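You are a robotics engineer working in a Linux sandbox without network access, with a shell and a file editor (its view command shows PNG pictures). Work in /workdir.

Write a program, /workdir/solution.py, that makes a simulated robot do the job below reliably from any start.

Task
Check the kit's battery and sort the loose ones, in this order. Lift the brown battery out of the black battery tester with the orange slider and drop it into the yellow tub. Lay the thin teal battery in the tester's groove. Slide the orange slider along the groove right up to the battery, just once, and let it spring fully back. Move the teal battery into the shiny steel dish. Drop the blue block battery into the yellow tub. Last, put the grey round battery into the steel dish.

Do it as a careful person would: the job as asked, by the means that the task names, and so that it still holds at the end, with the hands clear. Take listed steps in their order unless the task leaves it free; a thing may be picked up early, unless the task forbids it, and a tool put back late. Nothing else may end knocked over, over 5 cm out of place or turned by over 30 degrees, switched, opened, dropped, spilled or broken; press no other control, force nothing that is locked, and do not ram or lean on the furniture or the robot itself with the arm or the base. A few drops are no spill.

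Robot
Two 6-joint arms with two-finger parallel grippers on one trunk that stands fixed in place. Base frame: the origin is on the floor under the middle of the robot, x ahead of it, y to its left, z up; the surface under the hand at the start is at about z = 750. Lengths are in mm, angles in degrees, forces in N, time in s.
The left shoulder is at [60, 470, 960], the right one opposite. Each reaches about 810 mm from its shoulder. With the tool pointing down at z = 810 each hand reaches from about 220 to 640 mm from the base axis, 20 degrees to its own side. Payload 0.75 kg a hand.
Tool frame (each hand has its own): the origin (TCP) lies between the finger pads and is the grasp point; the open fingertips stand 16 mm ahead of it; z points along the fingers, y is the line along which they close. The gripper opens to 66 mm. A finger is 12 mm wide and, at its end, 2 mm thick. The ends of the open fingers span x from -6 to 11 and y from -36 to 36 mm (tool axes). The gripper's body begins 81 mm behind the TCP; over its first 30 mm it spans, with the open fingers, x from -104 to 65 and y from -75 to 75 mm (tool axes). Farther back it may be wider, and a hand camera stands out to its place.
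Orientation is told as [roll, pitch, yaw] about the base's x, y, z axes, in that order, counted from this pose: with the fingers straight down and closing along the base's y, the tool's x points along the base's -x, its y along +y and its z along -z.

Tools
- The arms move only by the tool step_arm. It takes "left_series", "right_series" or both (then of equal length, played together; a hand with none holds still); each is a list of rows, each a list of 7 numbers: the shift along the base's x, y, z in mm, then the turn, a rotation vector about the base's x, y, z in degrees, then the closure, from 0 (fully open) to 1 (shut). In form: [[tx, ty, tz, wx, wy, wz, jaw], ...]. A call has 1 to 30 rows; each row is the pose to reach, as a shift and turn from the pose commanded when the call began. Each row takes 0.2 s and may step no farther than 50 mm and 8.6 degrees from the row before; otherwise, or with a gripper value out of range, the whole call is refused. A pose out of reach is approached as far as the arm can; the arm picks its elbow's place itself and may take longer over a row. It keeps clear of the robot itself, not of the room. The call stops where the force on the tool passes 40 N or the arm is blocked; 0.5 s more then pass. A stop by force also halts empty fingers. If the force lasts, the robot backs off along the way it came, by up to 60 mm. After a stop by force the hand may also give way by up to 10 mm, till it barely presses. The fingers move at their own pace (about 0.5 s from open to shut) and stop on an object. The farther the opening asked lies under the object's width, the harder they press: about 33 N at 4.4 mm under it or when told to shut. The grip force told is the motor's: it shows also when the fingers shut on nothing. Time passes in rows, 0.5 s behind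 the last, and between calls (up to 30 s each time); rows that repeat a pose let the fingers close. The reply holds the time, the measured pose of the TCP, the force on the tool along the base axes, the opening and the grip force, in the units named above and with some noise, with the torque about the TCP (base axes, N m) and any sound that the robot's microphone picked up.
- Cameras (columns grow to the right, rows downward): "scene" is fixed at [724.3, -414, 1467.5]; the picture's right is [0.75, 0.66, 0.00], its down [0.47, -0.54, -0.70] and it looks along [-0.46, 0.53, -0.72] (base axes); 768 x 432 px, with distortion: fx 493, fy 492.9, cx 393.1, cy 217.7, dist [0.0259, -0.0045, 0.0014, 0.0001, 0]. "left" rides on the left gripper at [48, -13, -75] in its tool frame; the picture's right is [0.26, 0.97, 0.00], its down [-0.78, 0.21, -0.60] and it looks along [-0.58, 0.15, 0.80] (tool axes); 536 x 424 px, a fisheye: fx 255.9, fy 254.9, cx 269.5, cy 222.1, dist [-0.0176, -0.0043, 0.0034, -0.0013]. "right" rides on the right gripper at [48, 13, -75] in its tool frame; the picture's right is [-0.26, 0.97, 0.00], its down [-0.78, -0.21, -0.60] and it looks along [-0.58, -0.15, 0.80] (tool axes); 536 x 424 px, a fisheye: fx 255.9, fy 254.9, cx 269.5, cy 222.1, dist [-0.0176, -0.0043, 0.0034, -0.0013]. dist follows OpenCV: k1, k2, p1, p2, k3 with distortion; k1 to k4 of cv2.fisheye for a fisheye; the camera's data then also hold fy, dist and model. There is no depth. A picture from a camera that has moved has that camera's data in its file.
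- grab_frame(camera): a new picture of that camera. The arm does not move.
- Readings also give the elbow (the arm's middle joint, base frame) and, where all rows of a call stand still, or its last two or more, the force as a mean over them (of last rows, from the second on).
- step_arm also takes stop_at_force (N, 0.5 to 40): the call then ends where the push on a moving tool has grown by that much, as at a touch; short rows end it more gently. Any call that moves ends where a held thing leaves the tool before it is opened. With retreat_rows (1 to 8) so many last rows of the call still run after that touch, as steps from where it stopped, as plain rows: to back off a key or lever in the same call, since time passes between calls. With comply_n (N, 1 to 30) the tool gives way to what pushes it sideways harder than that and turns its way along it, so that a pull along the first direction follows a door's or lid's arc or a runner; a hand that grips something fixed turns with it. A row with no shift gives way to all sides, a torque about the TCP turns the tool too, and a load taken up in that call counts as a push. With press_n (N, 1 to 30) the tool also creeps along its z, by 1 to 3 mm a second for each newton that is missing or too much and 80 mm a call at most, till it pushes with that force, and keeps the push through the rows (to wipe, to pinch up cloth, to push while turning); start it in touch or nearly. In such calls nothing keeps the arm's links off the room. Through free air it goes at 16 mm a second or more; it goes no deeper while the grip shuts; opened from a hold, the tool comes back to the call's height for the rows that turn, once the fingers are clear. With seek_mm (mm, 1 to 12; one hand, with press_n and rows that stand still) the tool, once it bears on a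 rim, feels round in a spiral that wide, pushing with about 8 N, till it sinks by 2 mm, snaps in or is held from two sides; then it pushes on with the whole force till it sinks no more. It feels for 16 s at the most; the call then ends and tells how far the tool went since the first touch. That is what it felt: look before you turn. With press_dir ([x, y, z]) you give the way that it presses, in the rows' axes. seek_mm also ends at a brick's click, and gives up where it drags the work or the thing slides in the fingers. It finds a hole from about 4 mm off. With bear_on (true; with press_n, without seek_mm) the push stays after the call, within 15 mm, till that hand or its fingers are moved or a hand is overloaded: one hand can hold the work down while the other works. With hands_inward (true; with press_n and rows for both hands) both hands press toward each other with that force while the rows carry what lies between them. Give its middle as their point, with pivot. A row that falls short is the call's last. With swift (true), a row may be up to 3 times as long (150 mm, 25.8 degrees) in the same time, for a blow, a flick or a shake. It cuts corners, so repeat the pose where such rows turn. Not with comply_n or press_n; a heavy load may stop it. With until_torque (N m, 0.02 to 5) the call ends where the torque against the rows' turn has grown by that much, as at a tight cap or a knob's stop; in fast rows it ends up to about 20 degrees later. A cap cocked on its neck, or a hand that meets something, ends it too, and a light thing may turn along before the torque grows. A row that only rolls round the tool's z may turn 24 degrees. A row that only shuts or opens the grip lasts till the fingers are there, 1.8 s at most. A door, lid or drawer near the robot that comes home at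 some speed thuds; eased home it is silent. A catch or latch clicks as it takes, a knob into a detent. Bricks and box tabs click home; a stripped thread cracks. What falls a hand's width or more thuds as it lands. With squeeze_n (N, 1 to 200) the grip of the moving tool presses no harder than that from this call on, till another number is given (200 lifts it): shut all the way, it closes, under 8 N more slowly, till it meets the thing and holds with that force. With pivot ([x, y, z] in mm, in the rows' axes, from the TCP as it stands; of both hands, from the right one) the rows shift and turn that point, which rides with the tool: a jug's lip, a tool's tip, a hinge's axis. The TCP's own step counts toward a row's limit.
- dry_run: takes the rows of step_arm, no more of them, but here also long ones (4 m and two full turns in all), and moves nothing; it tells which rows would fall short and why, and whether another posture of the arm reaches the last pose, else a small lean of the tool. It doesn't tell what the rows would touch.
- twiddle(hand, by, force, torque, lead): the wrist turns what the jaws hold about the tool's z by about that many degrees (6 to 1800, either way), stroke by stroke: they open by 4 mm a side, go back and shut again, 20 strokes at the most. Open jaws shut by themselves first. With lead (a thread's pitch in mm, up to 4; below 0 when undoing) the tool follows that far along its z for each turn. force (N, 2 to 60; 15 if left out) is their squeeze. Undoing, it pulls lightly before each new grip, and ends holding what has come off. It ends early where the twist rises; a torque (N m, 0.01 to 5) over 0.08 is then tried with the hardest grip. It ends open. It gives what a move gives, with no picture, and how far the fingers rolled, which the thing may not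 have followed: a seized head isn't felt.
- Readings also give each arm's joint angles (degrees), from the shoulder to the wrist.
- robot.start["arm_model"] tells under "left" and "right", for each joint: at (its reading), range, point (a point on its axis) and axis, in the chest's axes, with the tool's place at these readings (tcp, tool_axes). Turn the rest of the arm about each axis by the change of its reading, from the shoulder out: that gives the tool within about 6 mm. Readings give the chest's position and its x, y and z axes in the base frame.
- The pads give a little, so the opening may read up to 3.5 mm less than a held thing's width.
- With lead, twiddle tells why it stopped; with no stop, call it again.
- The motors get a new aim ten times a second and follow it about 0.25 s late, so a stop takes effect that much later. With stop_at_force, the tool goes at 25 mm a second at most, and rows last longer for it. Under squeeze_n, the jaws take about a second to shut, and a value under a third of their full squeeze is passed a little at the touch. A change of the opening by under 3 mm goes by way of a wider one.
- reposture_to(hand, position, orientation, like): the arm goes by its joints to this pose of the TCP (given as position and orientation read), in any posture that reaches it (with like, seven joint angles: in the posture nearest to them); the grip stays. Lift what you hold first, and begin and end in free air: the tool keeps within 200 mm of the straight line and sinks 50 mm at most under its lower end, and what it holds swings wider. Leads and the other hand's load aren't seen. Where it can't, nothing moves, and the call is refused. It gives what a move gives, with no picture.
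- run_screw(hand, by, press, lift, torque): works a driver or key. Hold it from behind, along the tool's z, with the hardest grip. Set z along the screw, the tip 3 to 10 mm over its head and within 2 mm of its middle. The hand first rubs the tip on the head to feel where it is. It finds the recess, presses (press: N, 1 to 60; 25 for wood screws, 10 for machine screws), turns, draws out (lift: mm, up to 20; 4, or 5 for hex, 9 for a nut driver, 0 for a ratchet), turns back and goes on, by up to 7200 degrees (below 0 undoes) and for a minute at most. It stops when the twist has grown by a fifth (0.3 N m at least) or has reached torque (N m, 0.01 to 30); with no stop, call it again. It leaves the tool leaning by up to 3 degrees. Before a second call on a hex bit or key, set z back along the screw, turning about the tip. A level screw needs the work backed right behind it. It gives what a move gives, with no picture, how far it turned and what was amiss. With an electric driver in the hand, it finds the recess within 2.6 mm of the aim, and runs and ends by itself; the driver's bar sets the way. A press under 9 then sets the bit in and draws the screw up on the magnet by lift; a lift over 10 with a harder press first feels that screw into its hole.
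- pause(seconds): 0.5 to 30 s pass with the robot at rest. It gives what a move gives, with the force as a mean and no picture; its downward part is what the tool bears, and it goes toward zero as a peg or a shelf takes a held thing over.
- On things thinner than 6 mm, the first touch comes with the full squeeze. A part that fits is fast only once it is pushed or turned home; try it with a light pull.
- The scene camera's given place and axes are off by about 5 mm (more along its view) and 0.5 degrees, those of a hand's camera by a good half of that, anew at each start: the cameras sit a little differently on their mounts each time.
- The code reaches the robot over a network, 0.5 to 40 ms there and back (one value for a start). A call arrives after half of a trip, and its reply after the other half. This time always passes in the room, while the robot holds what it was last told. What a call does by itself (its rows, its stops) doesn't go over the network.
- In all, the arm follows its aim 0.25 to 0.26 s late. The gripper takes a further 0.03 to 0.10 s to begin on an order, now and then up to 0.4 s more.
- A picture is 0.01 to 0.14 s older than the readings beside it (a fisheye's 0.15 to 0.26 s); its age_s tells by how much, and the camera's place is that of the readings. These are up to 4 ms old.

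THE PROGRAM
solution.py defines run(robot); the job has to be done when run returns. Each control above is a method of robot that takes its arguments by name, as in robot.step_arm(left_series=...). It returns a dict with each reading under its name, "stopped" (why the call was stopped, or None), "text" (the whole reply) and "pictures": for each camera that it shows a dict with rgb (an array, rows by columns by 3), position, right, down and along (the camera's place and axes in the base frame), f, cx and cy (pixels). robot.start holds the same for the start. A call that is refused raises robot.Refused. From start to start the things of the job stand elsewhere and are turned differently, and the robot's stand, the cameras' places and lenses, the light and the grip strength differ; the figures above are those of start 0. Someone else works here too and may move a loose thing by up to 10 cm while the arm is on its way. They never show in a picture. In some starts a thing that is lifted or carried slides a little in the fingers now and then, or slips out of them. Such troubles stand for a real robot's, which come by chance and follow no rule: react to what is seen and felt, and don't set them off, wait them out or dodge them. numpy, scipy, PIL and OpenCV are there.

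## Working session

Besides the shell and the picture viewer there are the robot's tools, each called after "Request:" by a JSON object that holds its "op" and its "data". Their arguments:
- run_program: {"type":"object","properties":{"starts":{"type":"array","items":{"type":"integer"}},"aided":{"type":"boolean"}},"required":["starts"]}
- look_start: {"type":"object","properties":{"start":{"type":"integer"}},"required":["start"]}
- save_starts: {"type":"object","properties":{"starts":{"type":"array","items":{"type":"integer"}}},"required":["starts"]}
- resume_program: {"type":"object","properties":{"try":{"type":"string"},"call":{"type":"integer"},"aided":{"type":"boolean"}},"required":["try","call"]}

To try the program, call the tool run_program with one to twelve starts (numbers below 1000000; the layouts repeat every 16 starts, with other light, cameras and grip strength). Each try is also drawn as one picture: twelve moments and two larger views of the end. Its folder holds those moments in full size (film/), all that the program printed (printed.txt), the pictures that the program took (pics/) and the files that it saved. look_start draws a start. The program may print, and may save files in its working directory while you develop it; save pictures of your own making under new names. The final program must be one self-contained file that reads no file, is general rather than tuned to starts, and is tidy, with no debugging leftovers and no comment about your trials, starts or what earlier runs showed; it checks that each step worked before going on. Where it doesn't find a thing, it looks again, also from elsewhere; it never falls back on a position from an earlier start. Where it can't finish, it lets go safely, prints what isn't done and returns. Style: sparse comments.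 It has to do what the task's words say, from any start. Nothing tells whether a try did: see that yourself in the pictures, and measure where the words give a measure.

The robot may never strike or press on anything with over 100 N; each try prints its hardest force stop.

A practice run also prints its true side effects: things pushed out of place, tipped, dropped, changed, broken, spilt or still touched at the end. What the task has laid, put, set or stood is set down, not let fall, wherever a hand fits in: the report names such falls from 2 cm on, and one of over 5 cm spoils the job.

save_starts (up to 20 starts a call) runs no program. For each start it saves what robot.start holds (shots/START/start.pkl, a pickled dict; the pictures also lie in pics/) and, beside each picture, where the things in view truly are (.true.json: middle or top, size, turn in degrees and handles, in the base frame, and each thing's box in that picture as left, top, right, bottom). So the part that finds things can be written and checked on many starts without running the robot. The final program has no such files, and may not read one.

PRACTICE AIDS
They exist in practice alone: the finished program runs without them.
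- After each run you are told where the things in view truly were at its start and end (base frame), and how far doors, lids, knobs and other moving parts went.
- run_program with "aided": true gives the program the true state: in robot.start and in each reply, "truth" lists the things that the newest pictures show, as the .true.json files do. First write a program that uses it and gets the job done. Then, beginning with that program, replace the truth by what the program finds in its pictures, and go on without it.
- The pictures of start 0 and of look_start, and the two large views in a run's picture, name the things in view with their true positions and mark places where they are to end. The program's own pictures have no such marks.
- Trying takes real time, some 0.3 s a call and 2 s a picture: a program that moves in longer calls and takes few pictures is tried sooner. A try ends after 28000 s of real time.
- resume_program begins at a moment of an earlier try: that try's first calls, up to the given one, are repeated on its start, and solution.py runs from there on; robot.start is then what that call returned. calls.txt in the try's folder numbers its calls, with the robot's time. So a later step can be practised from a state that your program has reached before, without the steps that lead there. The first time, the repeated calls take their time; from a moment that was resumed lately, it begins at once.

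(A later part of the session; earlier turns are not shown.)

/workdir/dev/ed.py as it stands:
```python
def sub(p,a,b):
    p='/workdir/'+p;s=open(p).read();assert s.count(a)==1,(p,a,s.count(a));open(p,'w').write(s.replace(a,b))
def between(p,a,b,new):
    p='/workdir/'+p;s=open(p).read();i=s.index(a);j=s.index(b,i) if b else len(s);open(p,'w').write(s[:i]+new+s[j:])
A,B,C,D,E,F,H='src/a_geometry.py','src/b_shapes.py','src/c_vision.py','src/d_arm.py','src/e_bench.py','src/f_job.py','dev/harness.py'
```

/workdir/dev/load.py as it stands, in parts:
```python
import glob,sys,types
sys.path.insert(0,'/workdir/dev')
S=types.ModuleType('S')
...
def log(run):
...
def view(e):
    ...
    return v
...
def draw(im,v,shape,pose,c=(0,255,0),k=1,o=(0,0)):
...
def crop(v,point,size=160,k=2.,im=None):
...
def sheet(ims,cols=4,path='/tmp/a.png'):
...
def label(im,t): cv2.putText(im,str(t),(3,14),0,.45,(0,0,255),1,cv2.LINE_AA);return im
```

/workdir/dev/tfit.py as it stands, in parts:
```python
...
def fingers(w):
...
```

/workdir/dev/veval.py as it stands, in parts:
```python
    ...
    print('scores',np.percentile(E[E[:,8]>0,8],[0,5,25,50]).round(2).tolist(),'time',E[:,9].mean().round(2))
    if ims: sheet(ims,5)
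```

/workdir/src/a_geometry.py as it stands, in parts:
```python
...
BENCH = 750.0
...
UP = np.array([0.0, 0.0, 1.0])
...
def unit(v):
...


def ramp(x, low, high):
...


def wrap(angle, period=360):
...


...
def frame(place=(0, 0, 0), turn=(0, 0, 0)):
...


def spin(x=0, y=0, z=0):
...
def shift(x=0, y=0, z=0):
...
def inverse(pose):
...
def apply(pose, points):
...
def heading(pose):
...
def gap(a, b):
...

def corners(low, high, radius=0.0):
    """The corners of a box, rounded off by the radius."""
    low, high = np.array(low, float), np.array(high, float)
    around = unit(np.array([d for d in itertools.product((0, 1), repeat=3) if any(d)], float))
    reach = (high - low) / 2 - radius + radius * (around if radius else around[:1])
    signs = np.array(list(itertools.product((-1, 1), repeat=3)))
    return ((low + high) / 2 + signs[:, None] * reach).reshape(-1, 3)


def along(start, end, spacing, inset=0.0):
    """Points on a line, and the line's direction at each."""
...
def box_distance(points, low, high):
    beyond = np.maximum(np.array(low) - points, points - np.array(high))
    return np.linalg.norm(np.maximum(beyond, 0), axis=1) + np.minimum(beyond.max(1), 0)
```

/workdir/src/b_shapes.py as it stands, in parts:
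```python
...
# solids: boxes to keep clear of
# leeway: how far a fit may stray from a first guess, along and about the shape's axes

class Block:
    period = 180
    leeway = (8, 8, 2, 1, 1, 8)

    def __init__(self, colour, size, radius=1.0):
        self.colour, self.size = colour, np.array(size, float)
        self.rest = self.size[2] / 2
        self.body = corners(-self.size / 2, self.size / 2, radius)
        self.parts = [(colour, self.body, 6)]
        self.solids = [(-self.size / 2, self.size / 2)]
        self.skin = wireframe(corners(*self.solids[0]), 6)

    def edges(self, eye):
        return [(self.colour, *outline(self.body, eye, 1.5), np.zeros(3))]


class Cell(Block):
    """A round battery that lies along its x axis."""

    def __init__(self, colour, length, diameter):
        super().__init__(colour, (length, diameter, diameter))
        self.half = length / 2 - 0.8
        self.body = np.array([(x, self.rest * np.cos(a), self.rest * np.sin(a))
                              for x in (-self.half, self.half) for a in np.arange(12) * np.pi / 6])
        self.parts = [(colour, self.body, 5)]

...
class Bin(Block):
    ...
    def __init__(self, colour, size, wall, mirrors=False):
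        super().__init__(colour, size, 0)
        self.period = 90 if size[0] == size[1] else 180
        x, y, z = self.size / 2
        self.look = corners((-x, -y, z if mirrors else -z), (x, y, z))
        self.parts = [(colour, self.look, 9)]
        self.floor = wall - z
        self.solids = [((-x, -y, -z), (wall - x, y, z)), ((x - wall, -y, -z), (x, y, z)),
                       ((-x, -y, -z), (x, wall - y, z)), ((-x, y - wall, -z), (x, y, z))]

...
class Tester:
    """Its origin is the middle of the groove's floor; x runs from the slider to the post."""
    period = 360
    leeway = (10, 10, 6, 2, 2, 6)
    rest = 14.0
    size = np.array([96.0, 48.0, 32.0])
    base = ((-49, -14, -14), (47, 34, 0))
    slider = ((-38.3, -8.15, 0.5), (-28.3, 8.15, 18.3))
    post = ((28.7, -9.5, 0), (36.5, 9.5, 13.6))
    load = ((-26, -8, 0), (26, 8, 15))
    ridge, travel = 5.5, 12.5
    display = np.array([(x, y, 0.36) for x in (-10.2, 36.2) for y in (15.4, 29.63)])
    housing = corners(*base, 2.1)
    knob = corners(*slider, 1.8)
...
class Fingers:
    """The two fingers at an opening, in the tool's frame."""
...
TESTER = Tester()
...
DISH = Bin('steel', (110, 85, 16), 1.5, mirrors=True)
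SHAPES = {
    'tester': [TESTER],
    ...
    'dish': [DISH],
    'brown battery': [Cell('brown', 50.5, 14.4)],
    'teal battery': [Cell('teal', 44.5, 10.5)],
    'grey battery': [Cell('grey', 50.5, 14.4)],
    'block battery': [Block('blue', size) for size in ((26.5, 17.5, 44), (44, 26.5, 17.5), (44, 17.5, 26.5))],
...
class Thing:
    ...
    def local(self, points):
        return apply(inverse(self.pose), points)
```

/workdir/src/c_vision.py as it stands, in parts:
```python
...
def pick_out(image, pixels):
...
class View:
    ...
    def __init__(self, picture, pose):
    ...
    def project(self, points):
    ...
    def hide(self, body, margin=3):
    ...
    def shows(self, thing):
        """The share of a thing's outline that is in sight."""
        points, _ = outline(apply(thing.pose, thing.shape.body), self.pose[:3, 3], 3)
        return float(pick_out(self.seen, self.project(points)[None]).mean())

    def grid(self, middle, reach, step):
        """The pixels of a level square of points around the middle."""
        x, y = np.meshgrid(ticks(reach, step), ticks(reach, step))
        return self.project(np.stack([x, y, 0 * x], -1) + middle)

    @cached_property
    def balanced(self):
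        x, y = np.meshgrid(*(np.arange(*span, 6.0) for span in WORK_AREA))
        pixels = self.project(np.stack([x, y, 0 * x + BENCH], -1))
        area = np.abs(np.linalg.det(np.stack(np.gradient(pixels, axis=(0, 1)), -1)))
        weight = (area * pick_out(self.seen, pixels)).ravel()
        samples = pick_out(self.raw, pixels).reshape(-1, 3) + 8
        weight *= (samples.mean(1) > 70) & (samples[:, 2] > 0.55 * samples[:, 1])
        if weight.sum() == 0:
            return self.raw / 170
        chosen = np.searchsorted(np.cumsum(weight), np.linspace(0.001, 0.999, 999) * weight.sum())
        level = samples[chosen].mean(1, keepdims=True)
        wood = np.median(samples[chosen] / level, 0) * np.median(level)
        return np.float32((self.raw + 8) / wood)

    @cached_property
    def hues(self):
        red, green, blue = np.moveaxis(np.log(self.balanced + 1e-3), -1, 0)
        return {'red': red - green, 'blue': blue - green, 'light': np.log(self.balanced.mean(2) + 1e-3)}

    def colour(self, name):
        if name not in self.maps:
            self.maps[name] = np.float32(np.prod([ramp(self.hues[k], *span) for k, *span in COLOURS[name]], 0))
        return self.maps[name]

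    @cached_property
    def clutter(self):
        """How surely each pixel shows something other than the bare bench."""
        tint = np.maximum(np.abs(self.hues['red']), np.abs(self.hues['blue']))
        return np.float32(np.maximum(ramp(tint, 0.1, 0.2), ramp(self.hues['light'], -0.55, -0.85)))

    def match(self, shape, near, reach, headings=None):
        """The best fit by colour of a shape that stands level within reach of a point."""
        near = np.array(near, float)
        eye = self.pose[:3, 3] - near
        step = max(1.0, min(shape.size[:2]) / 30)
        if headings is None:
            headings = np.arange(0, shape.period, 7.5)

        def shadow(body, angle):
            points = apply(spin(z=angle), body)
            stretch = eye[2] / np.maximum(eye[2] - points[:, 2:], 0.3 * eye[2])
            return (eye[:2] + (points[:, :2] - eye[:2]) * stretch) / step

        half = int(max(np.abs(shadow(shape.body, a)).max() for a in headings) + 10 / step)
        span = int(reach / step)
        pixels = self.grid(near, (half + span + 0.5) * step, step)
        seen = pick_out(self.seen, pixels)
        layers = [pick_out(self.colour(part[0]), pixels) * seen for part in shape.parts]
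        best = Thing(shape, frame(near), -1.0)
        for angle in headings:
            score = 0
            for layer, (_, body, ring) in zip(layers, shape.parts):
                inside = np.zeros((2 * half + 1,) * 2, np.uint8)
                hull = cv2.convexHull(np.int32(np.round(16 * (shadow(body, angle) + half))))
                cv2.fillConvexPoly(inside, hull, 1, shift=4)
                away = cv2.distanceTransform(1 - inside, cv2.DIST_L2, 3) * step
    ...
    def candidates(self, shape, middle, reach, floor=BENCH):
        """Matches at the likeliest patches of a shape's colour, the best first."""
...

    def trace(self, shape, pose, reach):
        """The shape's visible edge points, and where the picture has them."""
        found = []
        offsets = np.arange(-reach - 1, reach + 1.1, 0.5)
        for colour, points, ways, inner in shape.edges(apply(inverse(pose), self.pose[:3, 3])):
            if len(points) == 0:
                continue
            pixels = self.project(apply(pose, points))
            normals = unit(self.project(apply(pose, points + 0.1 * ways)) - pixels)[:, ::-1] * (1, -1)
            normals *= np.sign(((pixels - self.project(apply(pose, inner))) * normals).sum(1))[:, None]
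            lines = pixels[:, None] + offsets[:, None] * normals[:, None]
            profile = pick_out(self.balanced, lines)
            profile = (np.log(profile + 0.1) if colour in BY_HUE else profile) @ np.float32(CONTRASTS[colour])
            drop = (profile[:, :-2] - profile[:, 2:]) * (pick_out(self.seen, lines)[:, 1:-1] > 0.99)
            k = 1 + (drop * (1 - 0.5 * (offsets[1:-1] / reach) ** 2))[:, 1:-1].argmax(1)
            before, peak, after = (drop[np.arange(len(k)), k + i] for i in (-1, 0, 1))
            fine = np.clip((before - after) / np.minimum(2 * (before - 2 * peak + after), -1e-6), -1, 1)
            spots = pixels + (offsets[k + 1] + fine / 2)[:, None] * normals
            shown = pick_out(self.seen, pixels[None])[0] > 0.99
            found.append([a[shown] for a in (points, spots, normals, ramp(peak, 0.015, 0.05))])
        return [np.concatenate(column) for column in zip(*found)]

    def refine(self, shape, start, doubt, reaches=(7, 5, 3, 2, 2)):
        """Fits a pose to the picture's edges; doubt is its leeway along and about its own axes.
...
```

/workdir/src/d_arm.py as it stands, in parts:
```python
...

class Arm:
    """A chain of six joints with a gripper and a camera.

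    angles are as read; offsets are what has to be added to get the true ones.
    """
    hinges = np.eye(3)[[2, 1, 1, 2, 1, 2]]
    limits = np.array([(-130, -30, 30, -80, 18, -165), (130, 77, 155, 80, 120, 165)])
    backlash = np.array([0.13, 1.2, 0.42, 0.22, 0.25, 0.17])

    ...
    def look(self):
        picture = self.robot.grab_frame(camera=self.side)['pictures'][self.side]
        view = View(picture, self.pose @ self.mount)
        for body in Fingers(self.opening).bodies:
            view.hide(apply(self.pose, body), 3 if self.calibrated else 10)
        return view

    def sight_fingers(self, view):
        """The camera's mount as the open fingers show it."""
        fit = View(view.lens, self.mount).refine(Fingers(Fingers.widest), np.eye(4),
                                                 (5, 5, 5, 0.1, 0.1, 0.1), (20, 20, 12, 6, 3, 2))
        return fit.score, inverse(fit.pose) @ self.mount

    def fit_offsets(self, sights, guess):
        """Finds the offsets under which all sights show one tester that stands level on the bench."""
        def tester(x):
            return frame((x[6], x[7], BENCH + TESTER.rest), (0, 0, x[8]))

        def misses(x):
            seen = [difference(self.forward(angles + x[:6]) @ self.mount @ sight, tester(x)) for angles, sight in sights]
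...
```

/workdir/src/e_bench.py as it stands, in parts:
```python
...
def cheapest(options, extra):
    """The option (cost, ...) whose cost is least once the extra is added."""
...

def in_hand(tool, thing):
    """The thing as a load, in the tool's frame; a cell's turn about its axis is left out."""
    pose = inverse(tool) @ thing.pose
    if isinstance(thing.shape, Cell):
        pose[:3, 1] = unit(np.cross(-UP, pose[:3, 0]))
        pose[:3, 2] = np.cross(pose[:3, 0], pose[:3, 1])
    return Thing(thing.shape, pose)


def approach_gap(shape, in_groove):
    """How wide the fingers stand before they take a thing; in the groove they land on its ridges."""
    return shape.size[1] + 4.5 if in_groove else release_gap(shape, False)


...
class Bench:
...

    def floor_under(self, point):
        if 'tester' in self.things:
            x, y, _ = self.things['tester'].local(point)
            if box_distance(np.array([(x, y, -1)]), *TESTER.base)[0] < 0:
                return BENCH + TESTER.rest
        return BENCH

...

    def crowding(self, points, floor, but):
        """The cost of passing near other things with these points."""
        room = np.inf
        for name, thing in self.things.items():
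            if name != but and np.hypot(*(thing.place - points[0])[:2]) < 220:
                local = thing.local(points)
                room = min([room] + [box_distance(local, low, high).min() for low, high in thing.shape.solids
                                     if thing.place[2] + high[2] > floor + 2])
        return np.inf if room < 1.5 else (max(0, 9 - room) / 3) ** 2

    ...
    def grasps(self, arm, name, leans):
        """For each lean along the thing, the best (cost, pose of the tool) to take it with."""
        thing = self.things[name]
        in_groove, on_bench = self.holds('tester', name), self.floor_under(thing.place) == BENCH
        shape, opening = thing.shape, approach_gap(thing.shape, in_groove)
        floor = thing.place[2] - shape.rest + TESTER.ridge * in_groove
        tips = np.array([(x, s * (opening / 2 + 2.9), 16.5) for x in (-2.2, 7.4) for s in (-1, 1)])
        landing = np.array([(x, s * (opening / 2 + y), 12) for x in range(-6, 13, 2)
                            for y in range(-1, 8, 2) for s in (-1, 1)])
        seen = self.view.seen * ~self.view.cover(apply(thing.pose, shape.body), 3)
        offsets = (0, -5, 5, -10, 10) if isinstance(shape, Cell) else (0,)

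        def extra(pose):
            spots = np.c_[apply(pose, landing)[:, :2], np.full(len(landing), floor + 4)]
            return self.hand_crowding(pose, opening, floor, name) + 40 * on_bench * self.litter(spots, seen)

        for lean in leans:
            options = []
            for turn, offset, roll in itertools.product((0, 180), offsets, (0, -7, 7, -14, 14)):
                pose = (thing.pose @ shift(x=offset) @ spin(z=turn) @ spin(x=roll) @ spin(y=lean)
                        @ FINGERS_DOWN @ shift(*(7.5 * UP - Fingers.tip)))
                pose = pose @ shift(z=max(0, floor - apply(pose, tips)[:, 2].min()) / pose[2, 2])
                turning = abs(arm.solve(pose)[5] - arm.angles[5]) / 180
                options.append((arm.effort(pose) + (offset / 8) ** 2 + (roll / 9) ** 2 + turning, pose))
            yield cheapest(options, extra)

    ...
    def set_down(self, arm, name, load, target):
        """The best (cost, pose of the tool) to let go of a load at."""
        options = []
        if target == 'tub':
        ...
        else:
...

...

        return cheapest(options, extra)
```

```bash
cd /workdir; cat > /tmp/e.py <<'EOF'
import sys; sys.path.insert(0,'/workdir/dev')
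from ed import *
sub(A,"""def corners(low""","""def stepped(pose, steps, points):
    \"\"\"Where points of a body get to with each step (x, y, turn) in the plane of its pose.\"\"\"
    x, y, turn = np.array(steps, float).T[..., None]
    a, b, c = np.reshape(points, (-1, 3)).T
    cos, sin = np.cos(np.radians(turn)), np.sin(np.radians(turn))
    return apply(pose, np.stack([x + cos * a - sin * b, y + sin * a + cos * b, c + 0 * x], -1))


def corners(low""")
sub(A,"""    return np.linalg.norm(np.maximum(beyond, 0), axis=1) + np.minimum(beyond.max(1), 0)""",
"""    return np.linalg.norm(np.maximum(beyond, 0), axis=-1) + np.minimum(beyond.max(-1), 0)""")
sub(B,"""# leeway: how far""","""# least:  the score from which a fit counts
# leeway: how far""")
sub(B,"""    period = 180
    leeway = (8, 8, 2, 1, 1, 8)
""","""    period, least = 180, 0.25
    leeway = (8, 8, 2, 1, 1, 8)
""")
sub(B,"""    def __init__(self, colour, length, diameter):
        super().__init__(colour, (length, diameter, diameter))
        self.half = length / 2 - 0.8
""","""    def __init__(self, colour, length, diameter, least):
        super().__init__(colour, (length, diameter, diameter))
        self.half, self.least = length / 2 - 0.8, least
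""")
sub(B,"""        self.floor = wall - z
""","""        self.floor, self.base = wall - z, self.solids[0]
""")
sub(B,"""    period = 360
""","""    period, least = 360, 0.25
""")
sub(B,"    rest = 14.0\n","    rest, floor = 14.0, 0.0\n")
sub(B,"Cell('brown', 50.5, 14.4)","Cell('brown', 50.5, 14.4, 0.17)")
sub(B,"Cell('teal', 44.5, 10.5)","Cell('teal', 44.5, 10.5, 0.22)")
sub(B,"Cell('grey', 50.5, 14.4)","Cell('grey', 50.5, 14.4, 0.32)")
sub(B,"""SHAPES = {""","""HOLDERS = ('tub', 'dish', 'tester')
SHAPES = {""")
sub(B,"""        return apply(inverse(self.pose), points)
""","""        return apply(inverse(self.pose), points)

    def covers(self, point, margin=0):
        low, high = np.array(self.shape.base)[:, :2]
        return box_distance(self.local(point)[..., :2], low, high) < -margin
""")
between(C,"    @cached_property\n    def slopes","    def trace(",'''    @cached_property
    def slopes(self):
        """The change per pixel of brightness and hue, to the right and downward."""
        image = np.float32(np.dstack([self.hues['light'], 1.5 * self.hues['red'], 1.5 * self.hues['blue']]))
        return [cv2.Sobel(image, -1, *order, scale=1 / 8) for order in ((1, 0), (0, 1))]

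    def rate_cell(self, shape, pose, steps):
        """How well a cell's outline and its colour fit after each of the steps."""
        eye = apply(inverse(pose), self.pose[:3, 3])
        points, ways = (np.array([edge[k] for edge in shape.edges(eye)]) for k in (1, 2))
        normals = unit(self.project(apply(pose, points + 0.1 * ways)) - self.project(apply(pose, points)))
        normals = normals[..., ::-1] * (1, -1)

        def sample(local, *images):
            pixels = self.project(stepped(pose, steps, local))
            return [pick_out(image, pixels).reshape(len(steps), *local.shape[:-1], -1) for image in images]

        seen, rightward, downward = sample(points, self.seen, *self.slopes)
        slope = seen * (rightward * normals[..., :1] + downward * normals[..., 1:])
        shown = seen.mean((2, 3))
        strength = np.linalg.norm(slope.mean(2), axis=2) / np.maximum(shown, 0.3)
        edges = (shown * strength / (strength + 0.06)).sum(1) / np.maximum(shown.sum(1), 4)
        sparse, tint = points[:, ::3], 0
        for sign, local in ((1, np.vstack([sparse[:6] * (1, k, k) for k in (0.25, 0.7)])),
                            (-1, np.vstack([sparse[:6] * (1, 1.45, 1.45), sparse[6:] * (1.12, 1, 1)]))):
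            seen, colour = sample(local, self.seen, self.colour(shape.colour))
            tint += sign * (seen * colour).mean((1, 2, 3)) / np.maximum(seen.mean((1, 2, 3)), 0.5)
        return edges, tint

    def settle(self, shape, pose, reach=(8, 6, 9), pitch=(4, 0.5, 1.5), penalty=None, by_colour=True):
        """Moves a cell (along, across, turn) to where it fits best."""
        step = np.zeros(3)
        for spans, pitches in ((reach, pitch), ((min(8, reach[0]), 0, 0), (0.5, 1, 1)),
                               (np.minimum(reach, (1, 1, 2)), (0.5, 0.25, 0.5))):
            steps = step + np.array(list(itertools.product(*map(ticks, spans, pitches))))
            edges, tint = self.rate_cell(shape, pose, steps)
            edges -= penalty(steps) if penalty else 0
            best = np.argmax(edges + 0.4 * by_colour * tint)
            step = steps[best]
        return Thing(shape, pose @ frame((*step[:2], 0), (0, 0, step[2])), edges[best] * (tint[best] if by_colour else 1))

    def fit(self, guess):
        \"\"\"Makes a match by colour exact.\"\"\"
        if isinstance(guess.shape, Cell):
            return self.settle(guess.shape, guess.pose)
        fit = self.refine(guess.shape, guess.pose, guess.shape.leeway)
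        return Thing(fit.shape, fit.pose, fit.score * guess.score)

''')
between(E,"    def floor_under","    def crowding",'''    def holder(self, point):
        """The name of the tub, dish or tester that a point lies over, if any."""
        return next((name for name in HOLDERS if name in self.things and self.things[name].covers(point)), None)

    def floor_under(self, point):
        holder = self.things.get(self.holder(point))
        return holder.place[2] + holder.shape.floor if holder else BENCH

    def contents(self, holder):
        return [name for name, thing in self.things.items() if name not in HOLDERS and self.holder(thing.place) == holder]

    def holds(self, target, name):
        thing, holder = self.things[name], self.things[target]
        if target == 'tester':
            x, y, _ = holder.local(thing.place)
            askew = abs(wrap(heading(thing.pose) - heading(holder.pose), 180))
            return abs(x) < 30.5 - thing.shape.size[0] / 2 and abs(y) < 3 and askew < 6
        return bool(holder.covers(apply(thing.pose, thing.shape.body), -2.5).all())

    def note(self, name, thing):
        """Notes where a thing is now; what it holds has moved along."""
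        old = self.things.get(name, thing)
        turn = heading(old.pose) + wrap(heading(thing.pose) - heading(old.pose), thing.shape.period)
        pose = frame(thing.place, (0, 0, turn))
        for other in self.contents(name):
            self.things[other].pose = pose @ inverse(old.pose) @ self.things[other].pose
        self.things[name] = Thing(thing.shape, pose, thing.score)
        return True

    def spot(self, name, near, reach):
        """Looks for a thing in the newest view, near a point, and notes where it is."""
        loose, found = name not in HOLDERS, []
        is_cell = isinstance(SHAPES[name][0], Cell)
        if is_cell and self.is_near('tester', near, reach) and self.spot_in_groove(name):
            return True
        for shape, floor in itertools.product(SHAPES[name], [BENCH] + [BENCH + TESTER.rest] * loose):
            for guess in self.view.candidates(shape, near, reach, floor)[:3]:
                if guess.score > 0.15 and (not loose or self.may_lie(guess, floor)):
                    found.append(self.view.fit(guess))
                    found[-1].score *= ramp(self.view.shows(found[-1]), 0.3, 0.85) if loose else 1
        best = max(found, key=lambda thing: thing.score, default=None)
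        if best and best.score > best.shape.least:
            return self.note(name, best)
        return is_cell and name in self.things and self.is_near('dish', self.things[name].place, 110) and self.spot_in_dish(name)

    def is_near(self, name, point, reach):
        return name in self.things and np.abs(self.things[name].place - point)[:2].max() < reach

    def may_lie(self, guess, floor):
        holder = self.holder(guess.place)
        gleaming = holder == 'dish' and guess.shape.colour == 'grey'
        return holder != 'tub' and not gleaming and (holder == 'tester') == (floor > BENCH)

    def spot_in_groove(self, name):
        shape = SHAPES[name][0]
        if not self.track('tester'):
            return False
        start = self.things['tester'].pose @ shift(z=shape.rest)
        fit = self.view.settle(shape, start, (8, 1, 0), (2, 0.5, 1))
        free = self.view.settle(shape, fit.pose)
        return fit.score > max(shape.least, 0.75 * free.score) and self.note(name, fit)

    def spot_in_dish(self, name):
        """Goes by the outline alone, as the dish's gleam drowns colours."""
        if not self.track('dish'):
            return False
        shape, dish = SHAPES[name][0], self.things['dish']
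        others = [self.things[other] for other in self.contents('dish') if other != name]
        axis = np.outer(np.linspace(-1, 1, 5), (shape.half, 0, 0))

        def settle(start, *search):
            def penalty(steps):
                points = stepped(start, steps, axis)
                free = dish.covers(points, 3).all(1) & dish.covers(points[:, 1:-1], shape.rest).all(1)
                for other in others:
                    free &= box_distance(other.local(points), *other.shape.solids[0]).min(1) > shape.rest - 3
                return 1.0 - free
            return self.view.settle(shape, start, *search, penalty=penalty, by_colour=False)

        starts = [dish.pose @ frame((0, 0, DISH.floor + shape.rest), (0, 0, turn)) for turn in range(0, 180, 30)]
        best = max((settle(settle(start, (35, 50, 12), (7, 1, 6)).pose) for start in starts), key=lambda fit: fit.score)
        return best.score > 0.5 and self.note(name, best)

    def track(self, name):
        """Checks in the newest view that a thing is still where it was, and notes that more exactly."""
        thing = self.things[name]
        shape, floor = thing.shape, BENCH if name in HOLDERS else self.floor_under(thing.place)
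        place = np.r_[thing.place[:2], floor + shape.rest]
        if isinstance(shape, Cell):
            if 'tester' in self.things and self.holds('tester', name):
                return self.spot_in_groove(name)
            fit = self.view.settle(shape, frame(place, (0, 0, heading(thing.pose))))
            return fit.score > 0.8 * shape.least and self.note(name, fit)
        guess = self.view.match(shape, place, 12, [heading(thing.pose)])
        fit = self.view.refine(shape, guess.pose, shape.leeway)
        return guess.score > 0.12 and fit.score > 0.55 and self.note(name, fit)

''')
sub(E,"self.floor_under(thing.place) == BENCH","self.holder(thing.place) is None")
EOF
python3 /tmp/e.py
sed -i 's/if name!=.tub. and/if name!="tub" and/' dev/veval.py
(python3 dev/veval.py teal '009_start0,011*,012*' 10 > /tmp/h1.txt 2>&1; cp /tmp/a.png /tmp/teal.png; python3 dev/veval.py brown '009_start0,011*,012*' 10 > /tmp/h3.txt 2>&1 ) ; cat /tmp/h1.txt /tmp/h3.txt
```

```text
0 009s0 41 d282 a38 spot [-3.5  5.2  0.2 -1.5] 0.42 track [-4.   3.1  0.2 -4.5]
1 009s0 222 d181 a33 spot [ 1.1  5.7 -1.8  0.5] 0.49 track [ 0.7  3.2 -0.2  5.9]
2 012s4 101 d175 a27 spot [-5.6  0.3 -0.1  0.3] 0.29 track [ 0.7  0.6 -0.1  0.2]
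3 012s5 64 d187 a35 spot [5.  1.1 0.2 0.5] 0.56 track [5.3 1.1 0.2 1.2]
4 012s5 68 d124 a21 spot [ 4.8  1.1  0.2 -1. ] 0.52 track [ 5.5  1.   0.2 -1.3]
spot n 124 miss 0 wrong 0 mean [ 0.3  0.4 -0.   0. ] sd [1.4 1.2 0.8 0.5] max [5.6 5.7 1.8 1.5]
track n 124 miss 0 wrong 0 mean [ 0.4  0.3  0.2 -0. ] sd [1.3 1.  0.3 0.9] max [5.5 3.2 1.4 5.9]
scores [0.27, 0.35, 0.45, 0.48] time 0.57
0 009s0 37 d193 a10 spot [-32.5  -8.4 -10.8  74.5] 0.20 track [99. 99. 99. 99.]
1 011s2 23 d240 a5 spot [99. 99. 99. 99.] 0.00 track [99. 99. 99. 99.]
2 012s4 25 d244 a5 spot [99. 99. 99. 99.] 0.00 track [99. 99. 99. 99.]
3 012s5 34 d197 a10 spot [99. 99. 99. 99.] 0.00 track [99. 99. 99. 99.]
4 012s6 24 d257 a7 spot [99. 99. 99. 99.] 0.00 track [-0.7 -0.7  0.6 -0. ]
5 012s6 32 d197 a13 spot [ 33.5  -5.7 -10.8 -90. ] 0.18 track [99. 99. 99. 99.]
spot n 39 miss 4 wrong 2 mean [-0.1  0.   0.3  0.1] sd [1.  0.7 0.7 0.1] max [2.2 1.9 2.9 0.4]
track n 39 miss 5 wrong 0 mean [-0.   0.   0.3  0. ] sd [1.  0.7 0.7 0.4] max [2.2 1.9 2.9 1.2]
scores [0.17, 0.19, 0.26, 0.3] time 0.14
```

View /tmp/a.png

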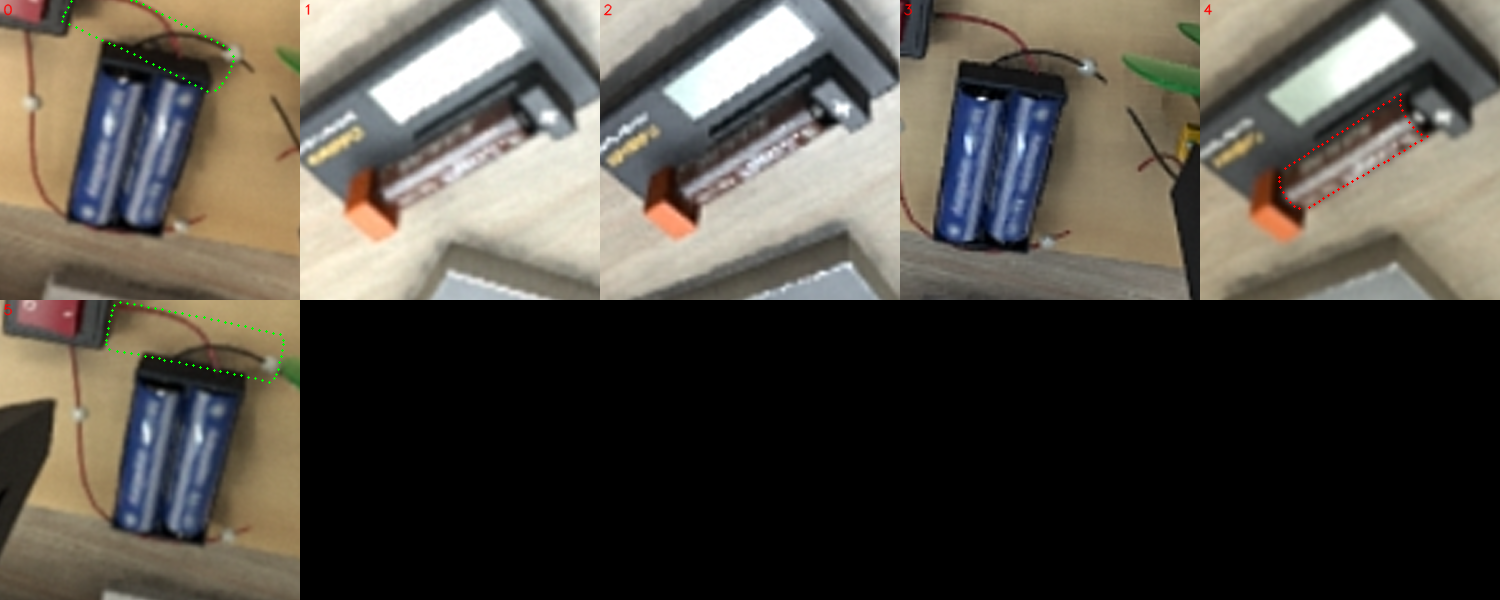

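```bash
cd /workdir; sed -i "s#if ims: sheet(ims,5)#if ims: sheet(ims,5,'/tmp/%s.png'%sys.argv[1])#" dev/veval.py; (python3 dev/veval.py grey '009_start0,011*,012*' 10 > /tmp/h1.txt 2>&1 & (python3 dev/veval.py dish '009_start0,011*,012*' 10 > /tmp/h2.txt 2>&1;  python3 dev/veval.py block '009_start0,011*,012*' 10 > /tmp/h3.txt 2>&1 ); wait) ; cat /tmp/h1.txt /tmp/h2.txt /tmp/h3.txt
```

```text
0 009s0 232 d168 a39 spot [99. 99. 99. 99.] 0.00 track [99. 99. 99. 99.]
1 011s1 171 d197 a11 spot [99. 99. 99. 99.] 0.00 track [99. 99. 99. 99.]
2 011s2 172 d191 a31 spot [99. 99. 99. 99.] 0.00 track [ 3.   0.3 -0.3 -0.6]
3 011s3 183 d181 a36 spot [99. 99. 99. 99.] 0.00 track [99. 99. 99. 99.]
4 012s4 223 d181 a32 spot [99. 99. 99. 99.] 0.00 track [ 0.7  0.8 -0.3 -0.4]
5 012s5 172 d116 a23 spot [-14.   17.8   0.2   1. ] 0.32 track [99. 99. 99. 99.]
6 012s6 171 d186 a34 spot [99. 99. 99. 99.] 0.00 track [99. 99. 99. 99.]
7 012s8 166 d176 a39 spot [99. 99. 99. 99.] 0.00 track [-0.7  1.8 -0.3 -0.4]
spot n 44 miss 7 wrong 0 mean [-0.6 -0.4  0.2  0.1] sd [2.4 3.3 0.  0.5] max [14.  17.8  0.2  1.5]
track n 44 miss 5 wrong 0 mean [-0.  -0.8  0.2 -0.1] sd [1.  1.4 0.1 0.5] max [3.  4.1 0.3 1.4]
scores [0.32, 0.4, 0.45, 0.5] time 0.88
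0 011s2 25 d185 a22 spot [-2.   0.3 -3.3  0. ] 0.34 track [99. 99. 99. 99.]
1 012s5 30 d275 a9 spot [-14.5 -14.3   2.7  86.3] 0.36 track [ 2.3  0.3 -5.3 -1.5]
spot n 48 miss 0 wrong 1 mean [-0.4 -0.3 -0.5 -0. ] sd [1.3 1.  2.1 0.4] max [2.9 2.8 6.7 1. ]
track n 48 miss 1 wrong 0 mean [-0.3 -0.3 -0.6 -0. ] sd [1.3 1.1 2.2 0.4] max [2.9 2.9 6.7 1.5]
scores [0.34, 0.38, 0.59, 0.73] time 0.42
0 011s1 124 d181 a26 spot [ 2.4 -0.7 -3.6  6.4] 0.38 track [ 1.8 -0.2 -2.5  8.7]
1 011s1 128 d124 a15 spot [ 3.1 -0.3 -3.7  5.2] 0.29 track [ 3.1 -0.3 -3.7  5.1]
2 011s2 23 d188 a23 spot [-1.  -1.  -4.3  6. ] 0.47 track [-1.2 -1.3 -4.7  4.8]
3 011s2 128 d183 a26 spot [-1.1 -0.9 -3.2  5.8] 0.40 track [-1.1 -0.9 -3.2  5.6]
4 011s3 138 d119 a20 spot [-3.6  0.1 -1.8 -2.8] 0.71 track [-4.6  0.  -2.5 -0.5]
5 012s4 25 d191 a22 spot [ 0.   0.6 -2.4 -7.7] 0.37 track [ 0.1  0.6 -2.5 -7.5]
6 012s6 24 d196 a19 spot [ 0.6  1.5 -2.5 10.4] 0.32 track [ 0.6  1.6 -2.6  9.7]
7 012s6 125 d187 a26 spot [ 0.7  1.4 -2.3  8.7] 0.38 track [ 0.8  1.4 -2.5  8.8]
8 012s6 129 d131 a15 spot [ 1.6  0.7 -2.2  5.7] 0.32 track [ 2.   0.8 -2.8  4.7]
spot n 24 miss 0 wrong 0 mean [ 0.4  0.5 -3.5  2.6] sd [1.8 1.  1.2 3.7] max [ 4.   2.5  5.8 10.4]
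track n 24 miss 0 wrong 0 mean [ 0.3  0.5 -3.4  3.1] sd [1.9 1.  1.2 3.5] max [4.6 2.5 5.9 9.7]
scores [0.28, 0.29, 0.38, 0.46] time 1.59
```

View /tmp/grey.png

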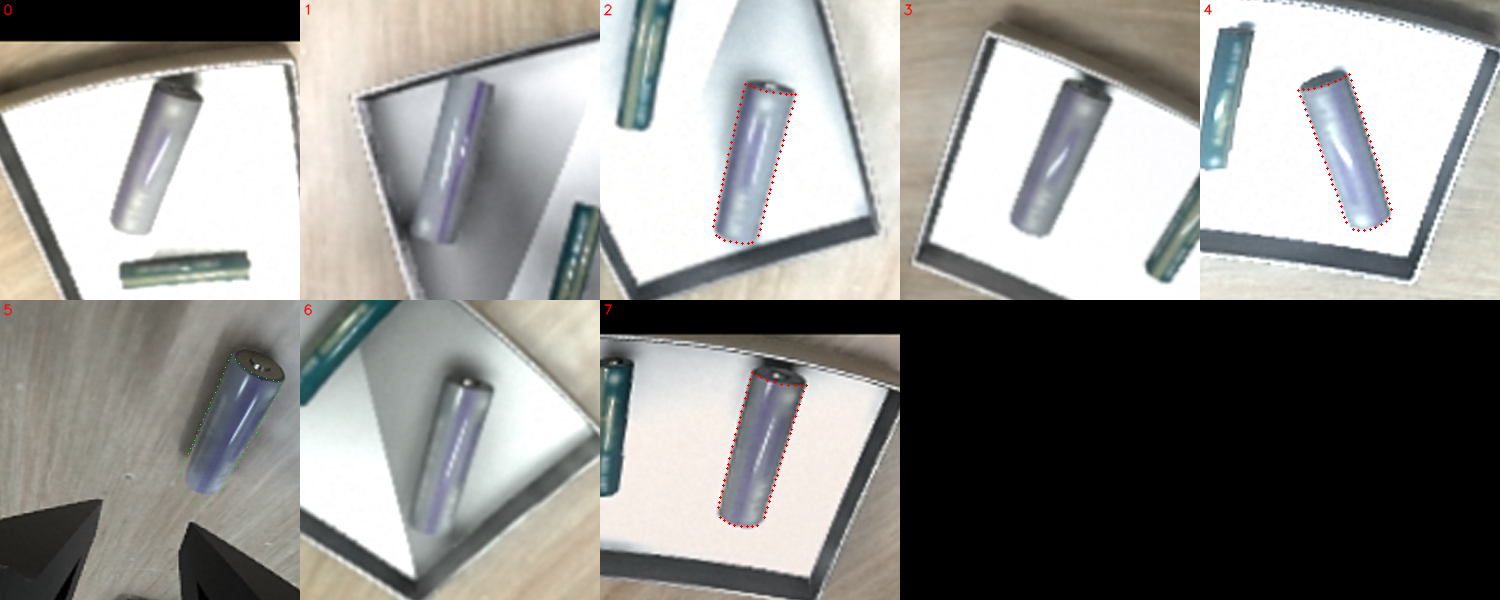

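View /tmp/block.png

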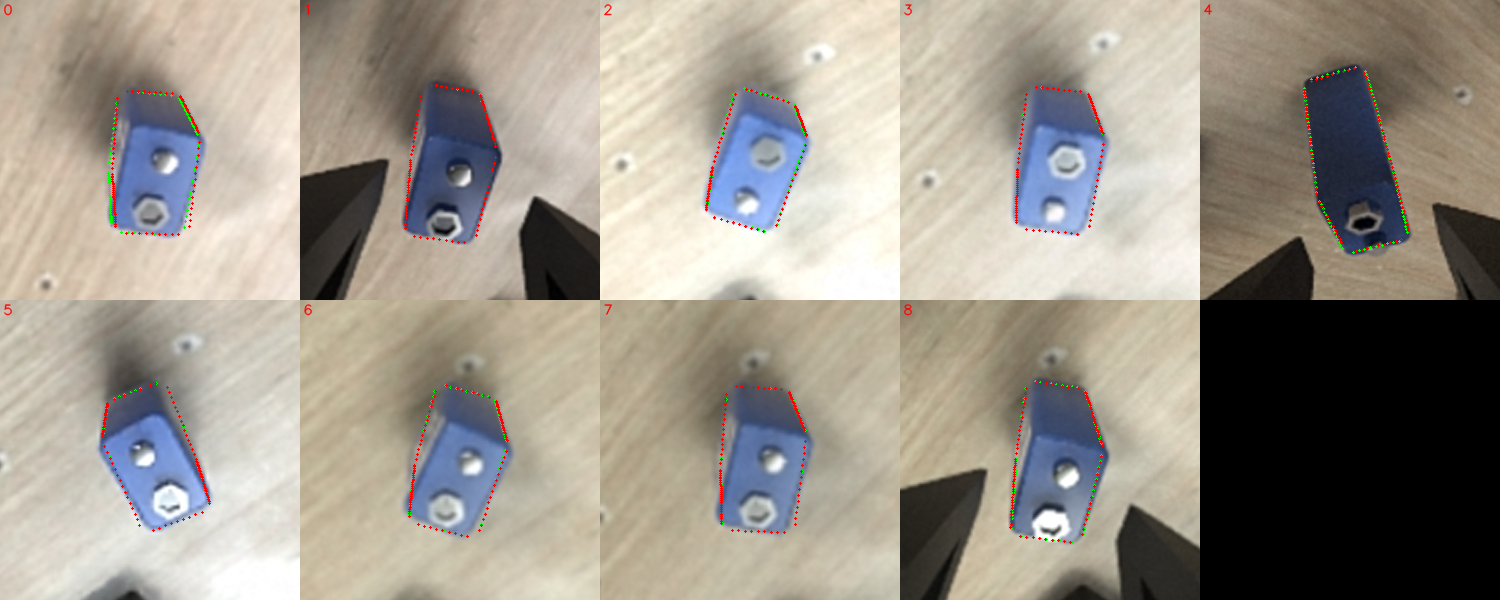

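View /tmp/dish.png

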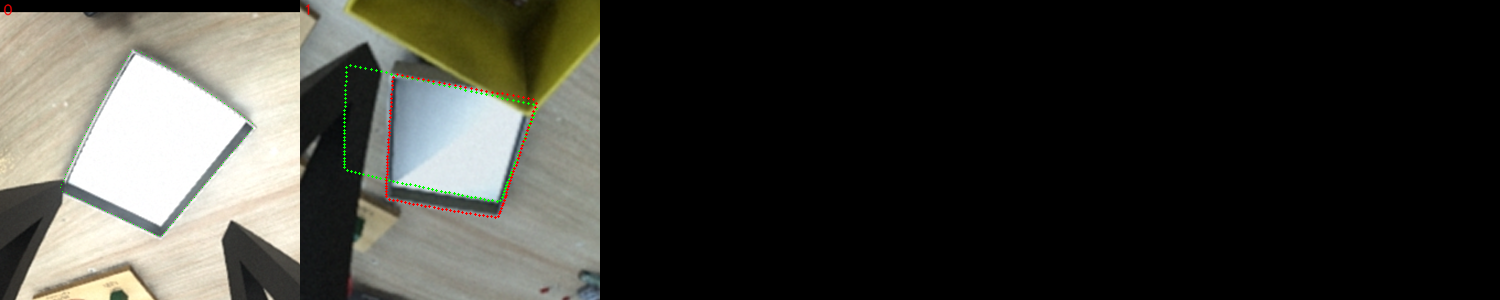

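```bash
cd /workdir; cat > /tmp/e.py <<'EOF'
import sys; sys.path.insert(0,'/workdir/dev')
from ed import *
sub(B,"Cell('brown', 50.5, 14.4, 0.17)","Cell('brown', 50.5, 14.4, 0.22)")
between(E,"    def spot(self","    def spot_in_dish",'''    def spot(self, name, near, reach):
        """Looks for a thing in the newest view, near a point, and notes where it is."""
        loose, found = name not in HOLDERS, []
        for shape, floor in itertools.product(SHAPES[name], [BENCH] + [BENCH + TESTER.rest] * loose):
            for guess in self.view.candidates(shape, near, reach, floor)[:3]:
                if guess.score > 0.15 and (not loose or self.may_lie(guess, floor)):
                    found.append(self.view.fit(guess))
                    found[-1].score *= ramp(self.view.shows(found[-1]), 0.3, 0.85) if loose else 1
        best = max(found, key=lambda thing: thing.score, default=None)
        if best and best.score > best.shape.least:
            return self.note(name, best)
        if name not in self.things or not isinstance(SHAPES[name][0], Cell):
            return False
        return any(holder in self.things and gap(self.things[holder].pose, self.things[name].pose) < 100 and look(name)
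                   for holder, look in (('dish', self.spot_in_dish), ('tester', self.spot_in_groove)))

    def may_lie(self, guess, floor):
        holder = self.holder(guess.place)
        gleaming = holder == 'dish' and guess.shape.colour == 'grey'
        return holder != 'tub' and not gleaming and (holder == 'tester') == (floor > BENCH)

    def spot_in_groove(self, name):
        shape = SHAPES[name][0]
        if shape.colour == 'grey' or not self.track('tester'):
            return False
        fit = self.view.settle(shape, self.things['tester'].pose @ shift(z=shape.rest), (8, 1, 0), (2, 0.5, 1))
        return fit.score > max(0.6 * shape.least, 0.7 * self.view.settle(shape, fit.pose).score) and self.note(name, fit)

''')
sub(E,"""            if 'tester' in self.things and self.holds('tester', name):
""","""            if self.holds('tester', name):
""")
sub(E,"fit.score > 0.55 and self.note(name, fit)","fit.score > 0.45 and self.note(name, fit)")
sub(E,"""    def crowding(self""","""    def update(self, name):
        \"\"\"Follows a thing in the newest view, also if someone has moved it or its holder.\"\"\"
        holder = self.holder(self.things[name].place)
        if name not in HOLDERS and holder:
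            self.update(holder)
        return self.track(name) or self.spot(name, self.things[name].place, 130)

    def crowding(self""")
sub(E,"""        return cheapest(options, extra)
""","""        return cheapest(options, extra)

    def plan_put(self, arm, name, load, goals):
        \"\"\"The best (cost, goal) among goals that are given with their surcharges.\"\"\"
        return cheapest(goals, lambda goal: self.set_down(arm, name, load, goal)[0])
""")
sub(D,"""        for body in Fingers(self.opening).bodies:
            view.hide(apply(self.pose, body), 3 if self.calibrated else 10)
        return view
""","""        for body in Fingers(self.opening).bodies:
            view.hide(apply(self.pose, body), 3 if self.calibrated else 10)
        if self.load:
            self.sight_load(view)
            view.hide(apply(self.pose @ self.load.pose, self.load.shape.body), 5)
        return view

    def sight_load(self, view):
        \"\"\"Sees how far a cell has slid or swung between the fingers.\"\"\"
        shape = self.load.shape
        if isinstance(shape, Cell):
            fit = view.settle(shape, self.pose @ self.load.pose @ spin(x=90), (14, 6, 24), (2, 1, 2),
                              lambda steps: np.abs(steps) @ (0.002, 0.008, 0.002))
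            if fit.score > 0.5 * shape.least:
                self.load = in_hand(self.pose, fit)
""")
between(E,"def in_hand(","def approach_gap","")
sub(D,"""class Arm:""",'''def in_hand(tool, thing):
    """The thing as a load, in the tool's frame; a cell's turn about its axis is left out."""
    pose = inverse(tool) @ thing.pose
    if isinstance(thing.shape, Cell):
        pose[:3, 1] = unit(np.cross(-UP, pose[:3, 0]))
        pose[:3, 2] = np.cross(pose[:3, 0], pose[:3, 1])
    return Thing(thing.shape, pose)


class Arm:''')
EOF
python3 /tmp/e.py
cat > dev/held.py <<'EOF'
from veval import *
np.set_printoptions(precision=1,suppress=True)
ims=[];rng=np.random.default_rng(1);R={}
pen=lambda steps: np.abs(steps) @ (0.002, 0.008, 0.002)
for r in sorted(sum((glob.glob('/workdir/runs/'+p) for p in sys.argv[1].split(',')),[])):
    L=pickle.load(open(r+'/log.pkl','rb'))
    for e in L['views']:
        if not e['load'] or e['load'][0]=='blue': continue
        sh=S.SHAPES[e['load'][0]+' battery'][0]; v=view(e); p=e['tool']@e['load'][1]@S.spin(x=90); t0=time.time()
        f=v.settle(sh,p,(14,6,24),(2,1,2),pen); d=S.inverse(p)@f.pose; s=np.r_[d[:2,3],S.heading(d)]
        R.setdefault(sh.colour,[]).append(np.r_[s,100*f.score])
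        if rng.random()<float(sys.argv[2]) and len(ims)<18:
            print(len(ims),r[-10:],e['n'],sh.colour,s,'%.2f'%f.score,'%.1fs'%(time.time()-t0))
            im,o=crop(v,p[:3,3],180,1.5); draw(im,v,sh,p,(0,0,255),1.51,o); draw(im,v,sh,f.pose,(0,255,0),1.51,o); ims.append(label(im,len(ims)))
for k,X in R.items(): X=np.array(X); print(k,len(X),'mean',X.mean(0),'sd',X.std(0),'min',X.min(0),'max',X.max(0))
sheet(ims,6)
EOF
python3 dev/held.py '009_start0,011*,012*' 0.17
```

```text
0 009_start0 119 teal [-2.5  0.  -4. ] 0.48 0.2s
1 009_start0 222 grey [-1.5 -0.5 -1. ] 0.19 0.3s
2 011_start1 110 teal [ 0.  -3.2 -7.5] 0.41 0.1s
3 011_start2 116 teal [ 0.  0. -0.] 0.39 0.1s
4 011_start2 162 grey [-0.5 -0.2 -0. ] 0.08 0.2s
5 011_start3 69 teal [ 0.   0.  -0.5] 0.46 0.1s
6 011_start3 120 teal [ 1.  -0.2  1.5] 0.47 0.1s
7 012_start4 72 teal [-0.5 -1.  -4.5] 0.46 0.1s
8 012_start4 143 teal [-0.5 -1.2 -3.5] 0.51 0.1s
9 012_start5 51 brown [ 5.  -4.2 22.5] 0.20 0.1s
10 012_start6 48 brown [8.  1.2 5.5] 0.19 0.1s
11 012_start6 113 teal [ 0.  -0.2  0.5] 0.45 0.1s
12 012_start8 107 teal [ 1. -1.  2.] 0.48 0.2s
13 012_start8 112 teal [0. 0. 0.] 0.51 0.2s
brown 16 mean [ 2.  -0.2  3.8 19.8] sd [2.8 1.7 6.8 6.4] min [-2.  -4.2 -2.  10.9] max [ 8.   1.7 22.5 31.9]
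teal 52 mean [ 0.5 -0.8  1.6 44.9] sd [2.3 1.4 6.6 4.3] min [-5.  -5.  -7.5 34.3] max [ 6.5  1.5 22.  54.6]
grey 23 mean [-0.5 -0.4  0.2 15. ] sd [1.3 0.7 1.2 9.7] min [-3.5 -2.2 -2.5 -0.1] max [ 1.5  1.   3.  37.8]
```

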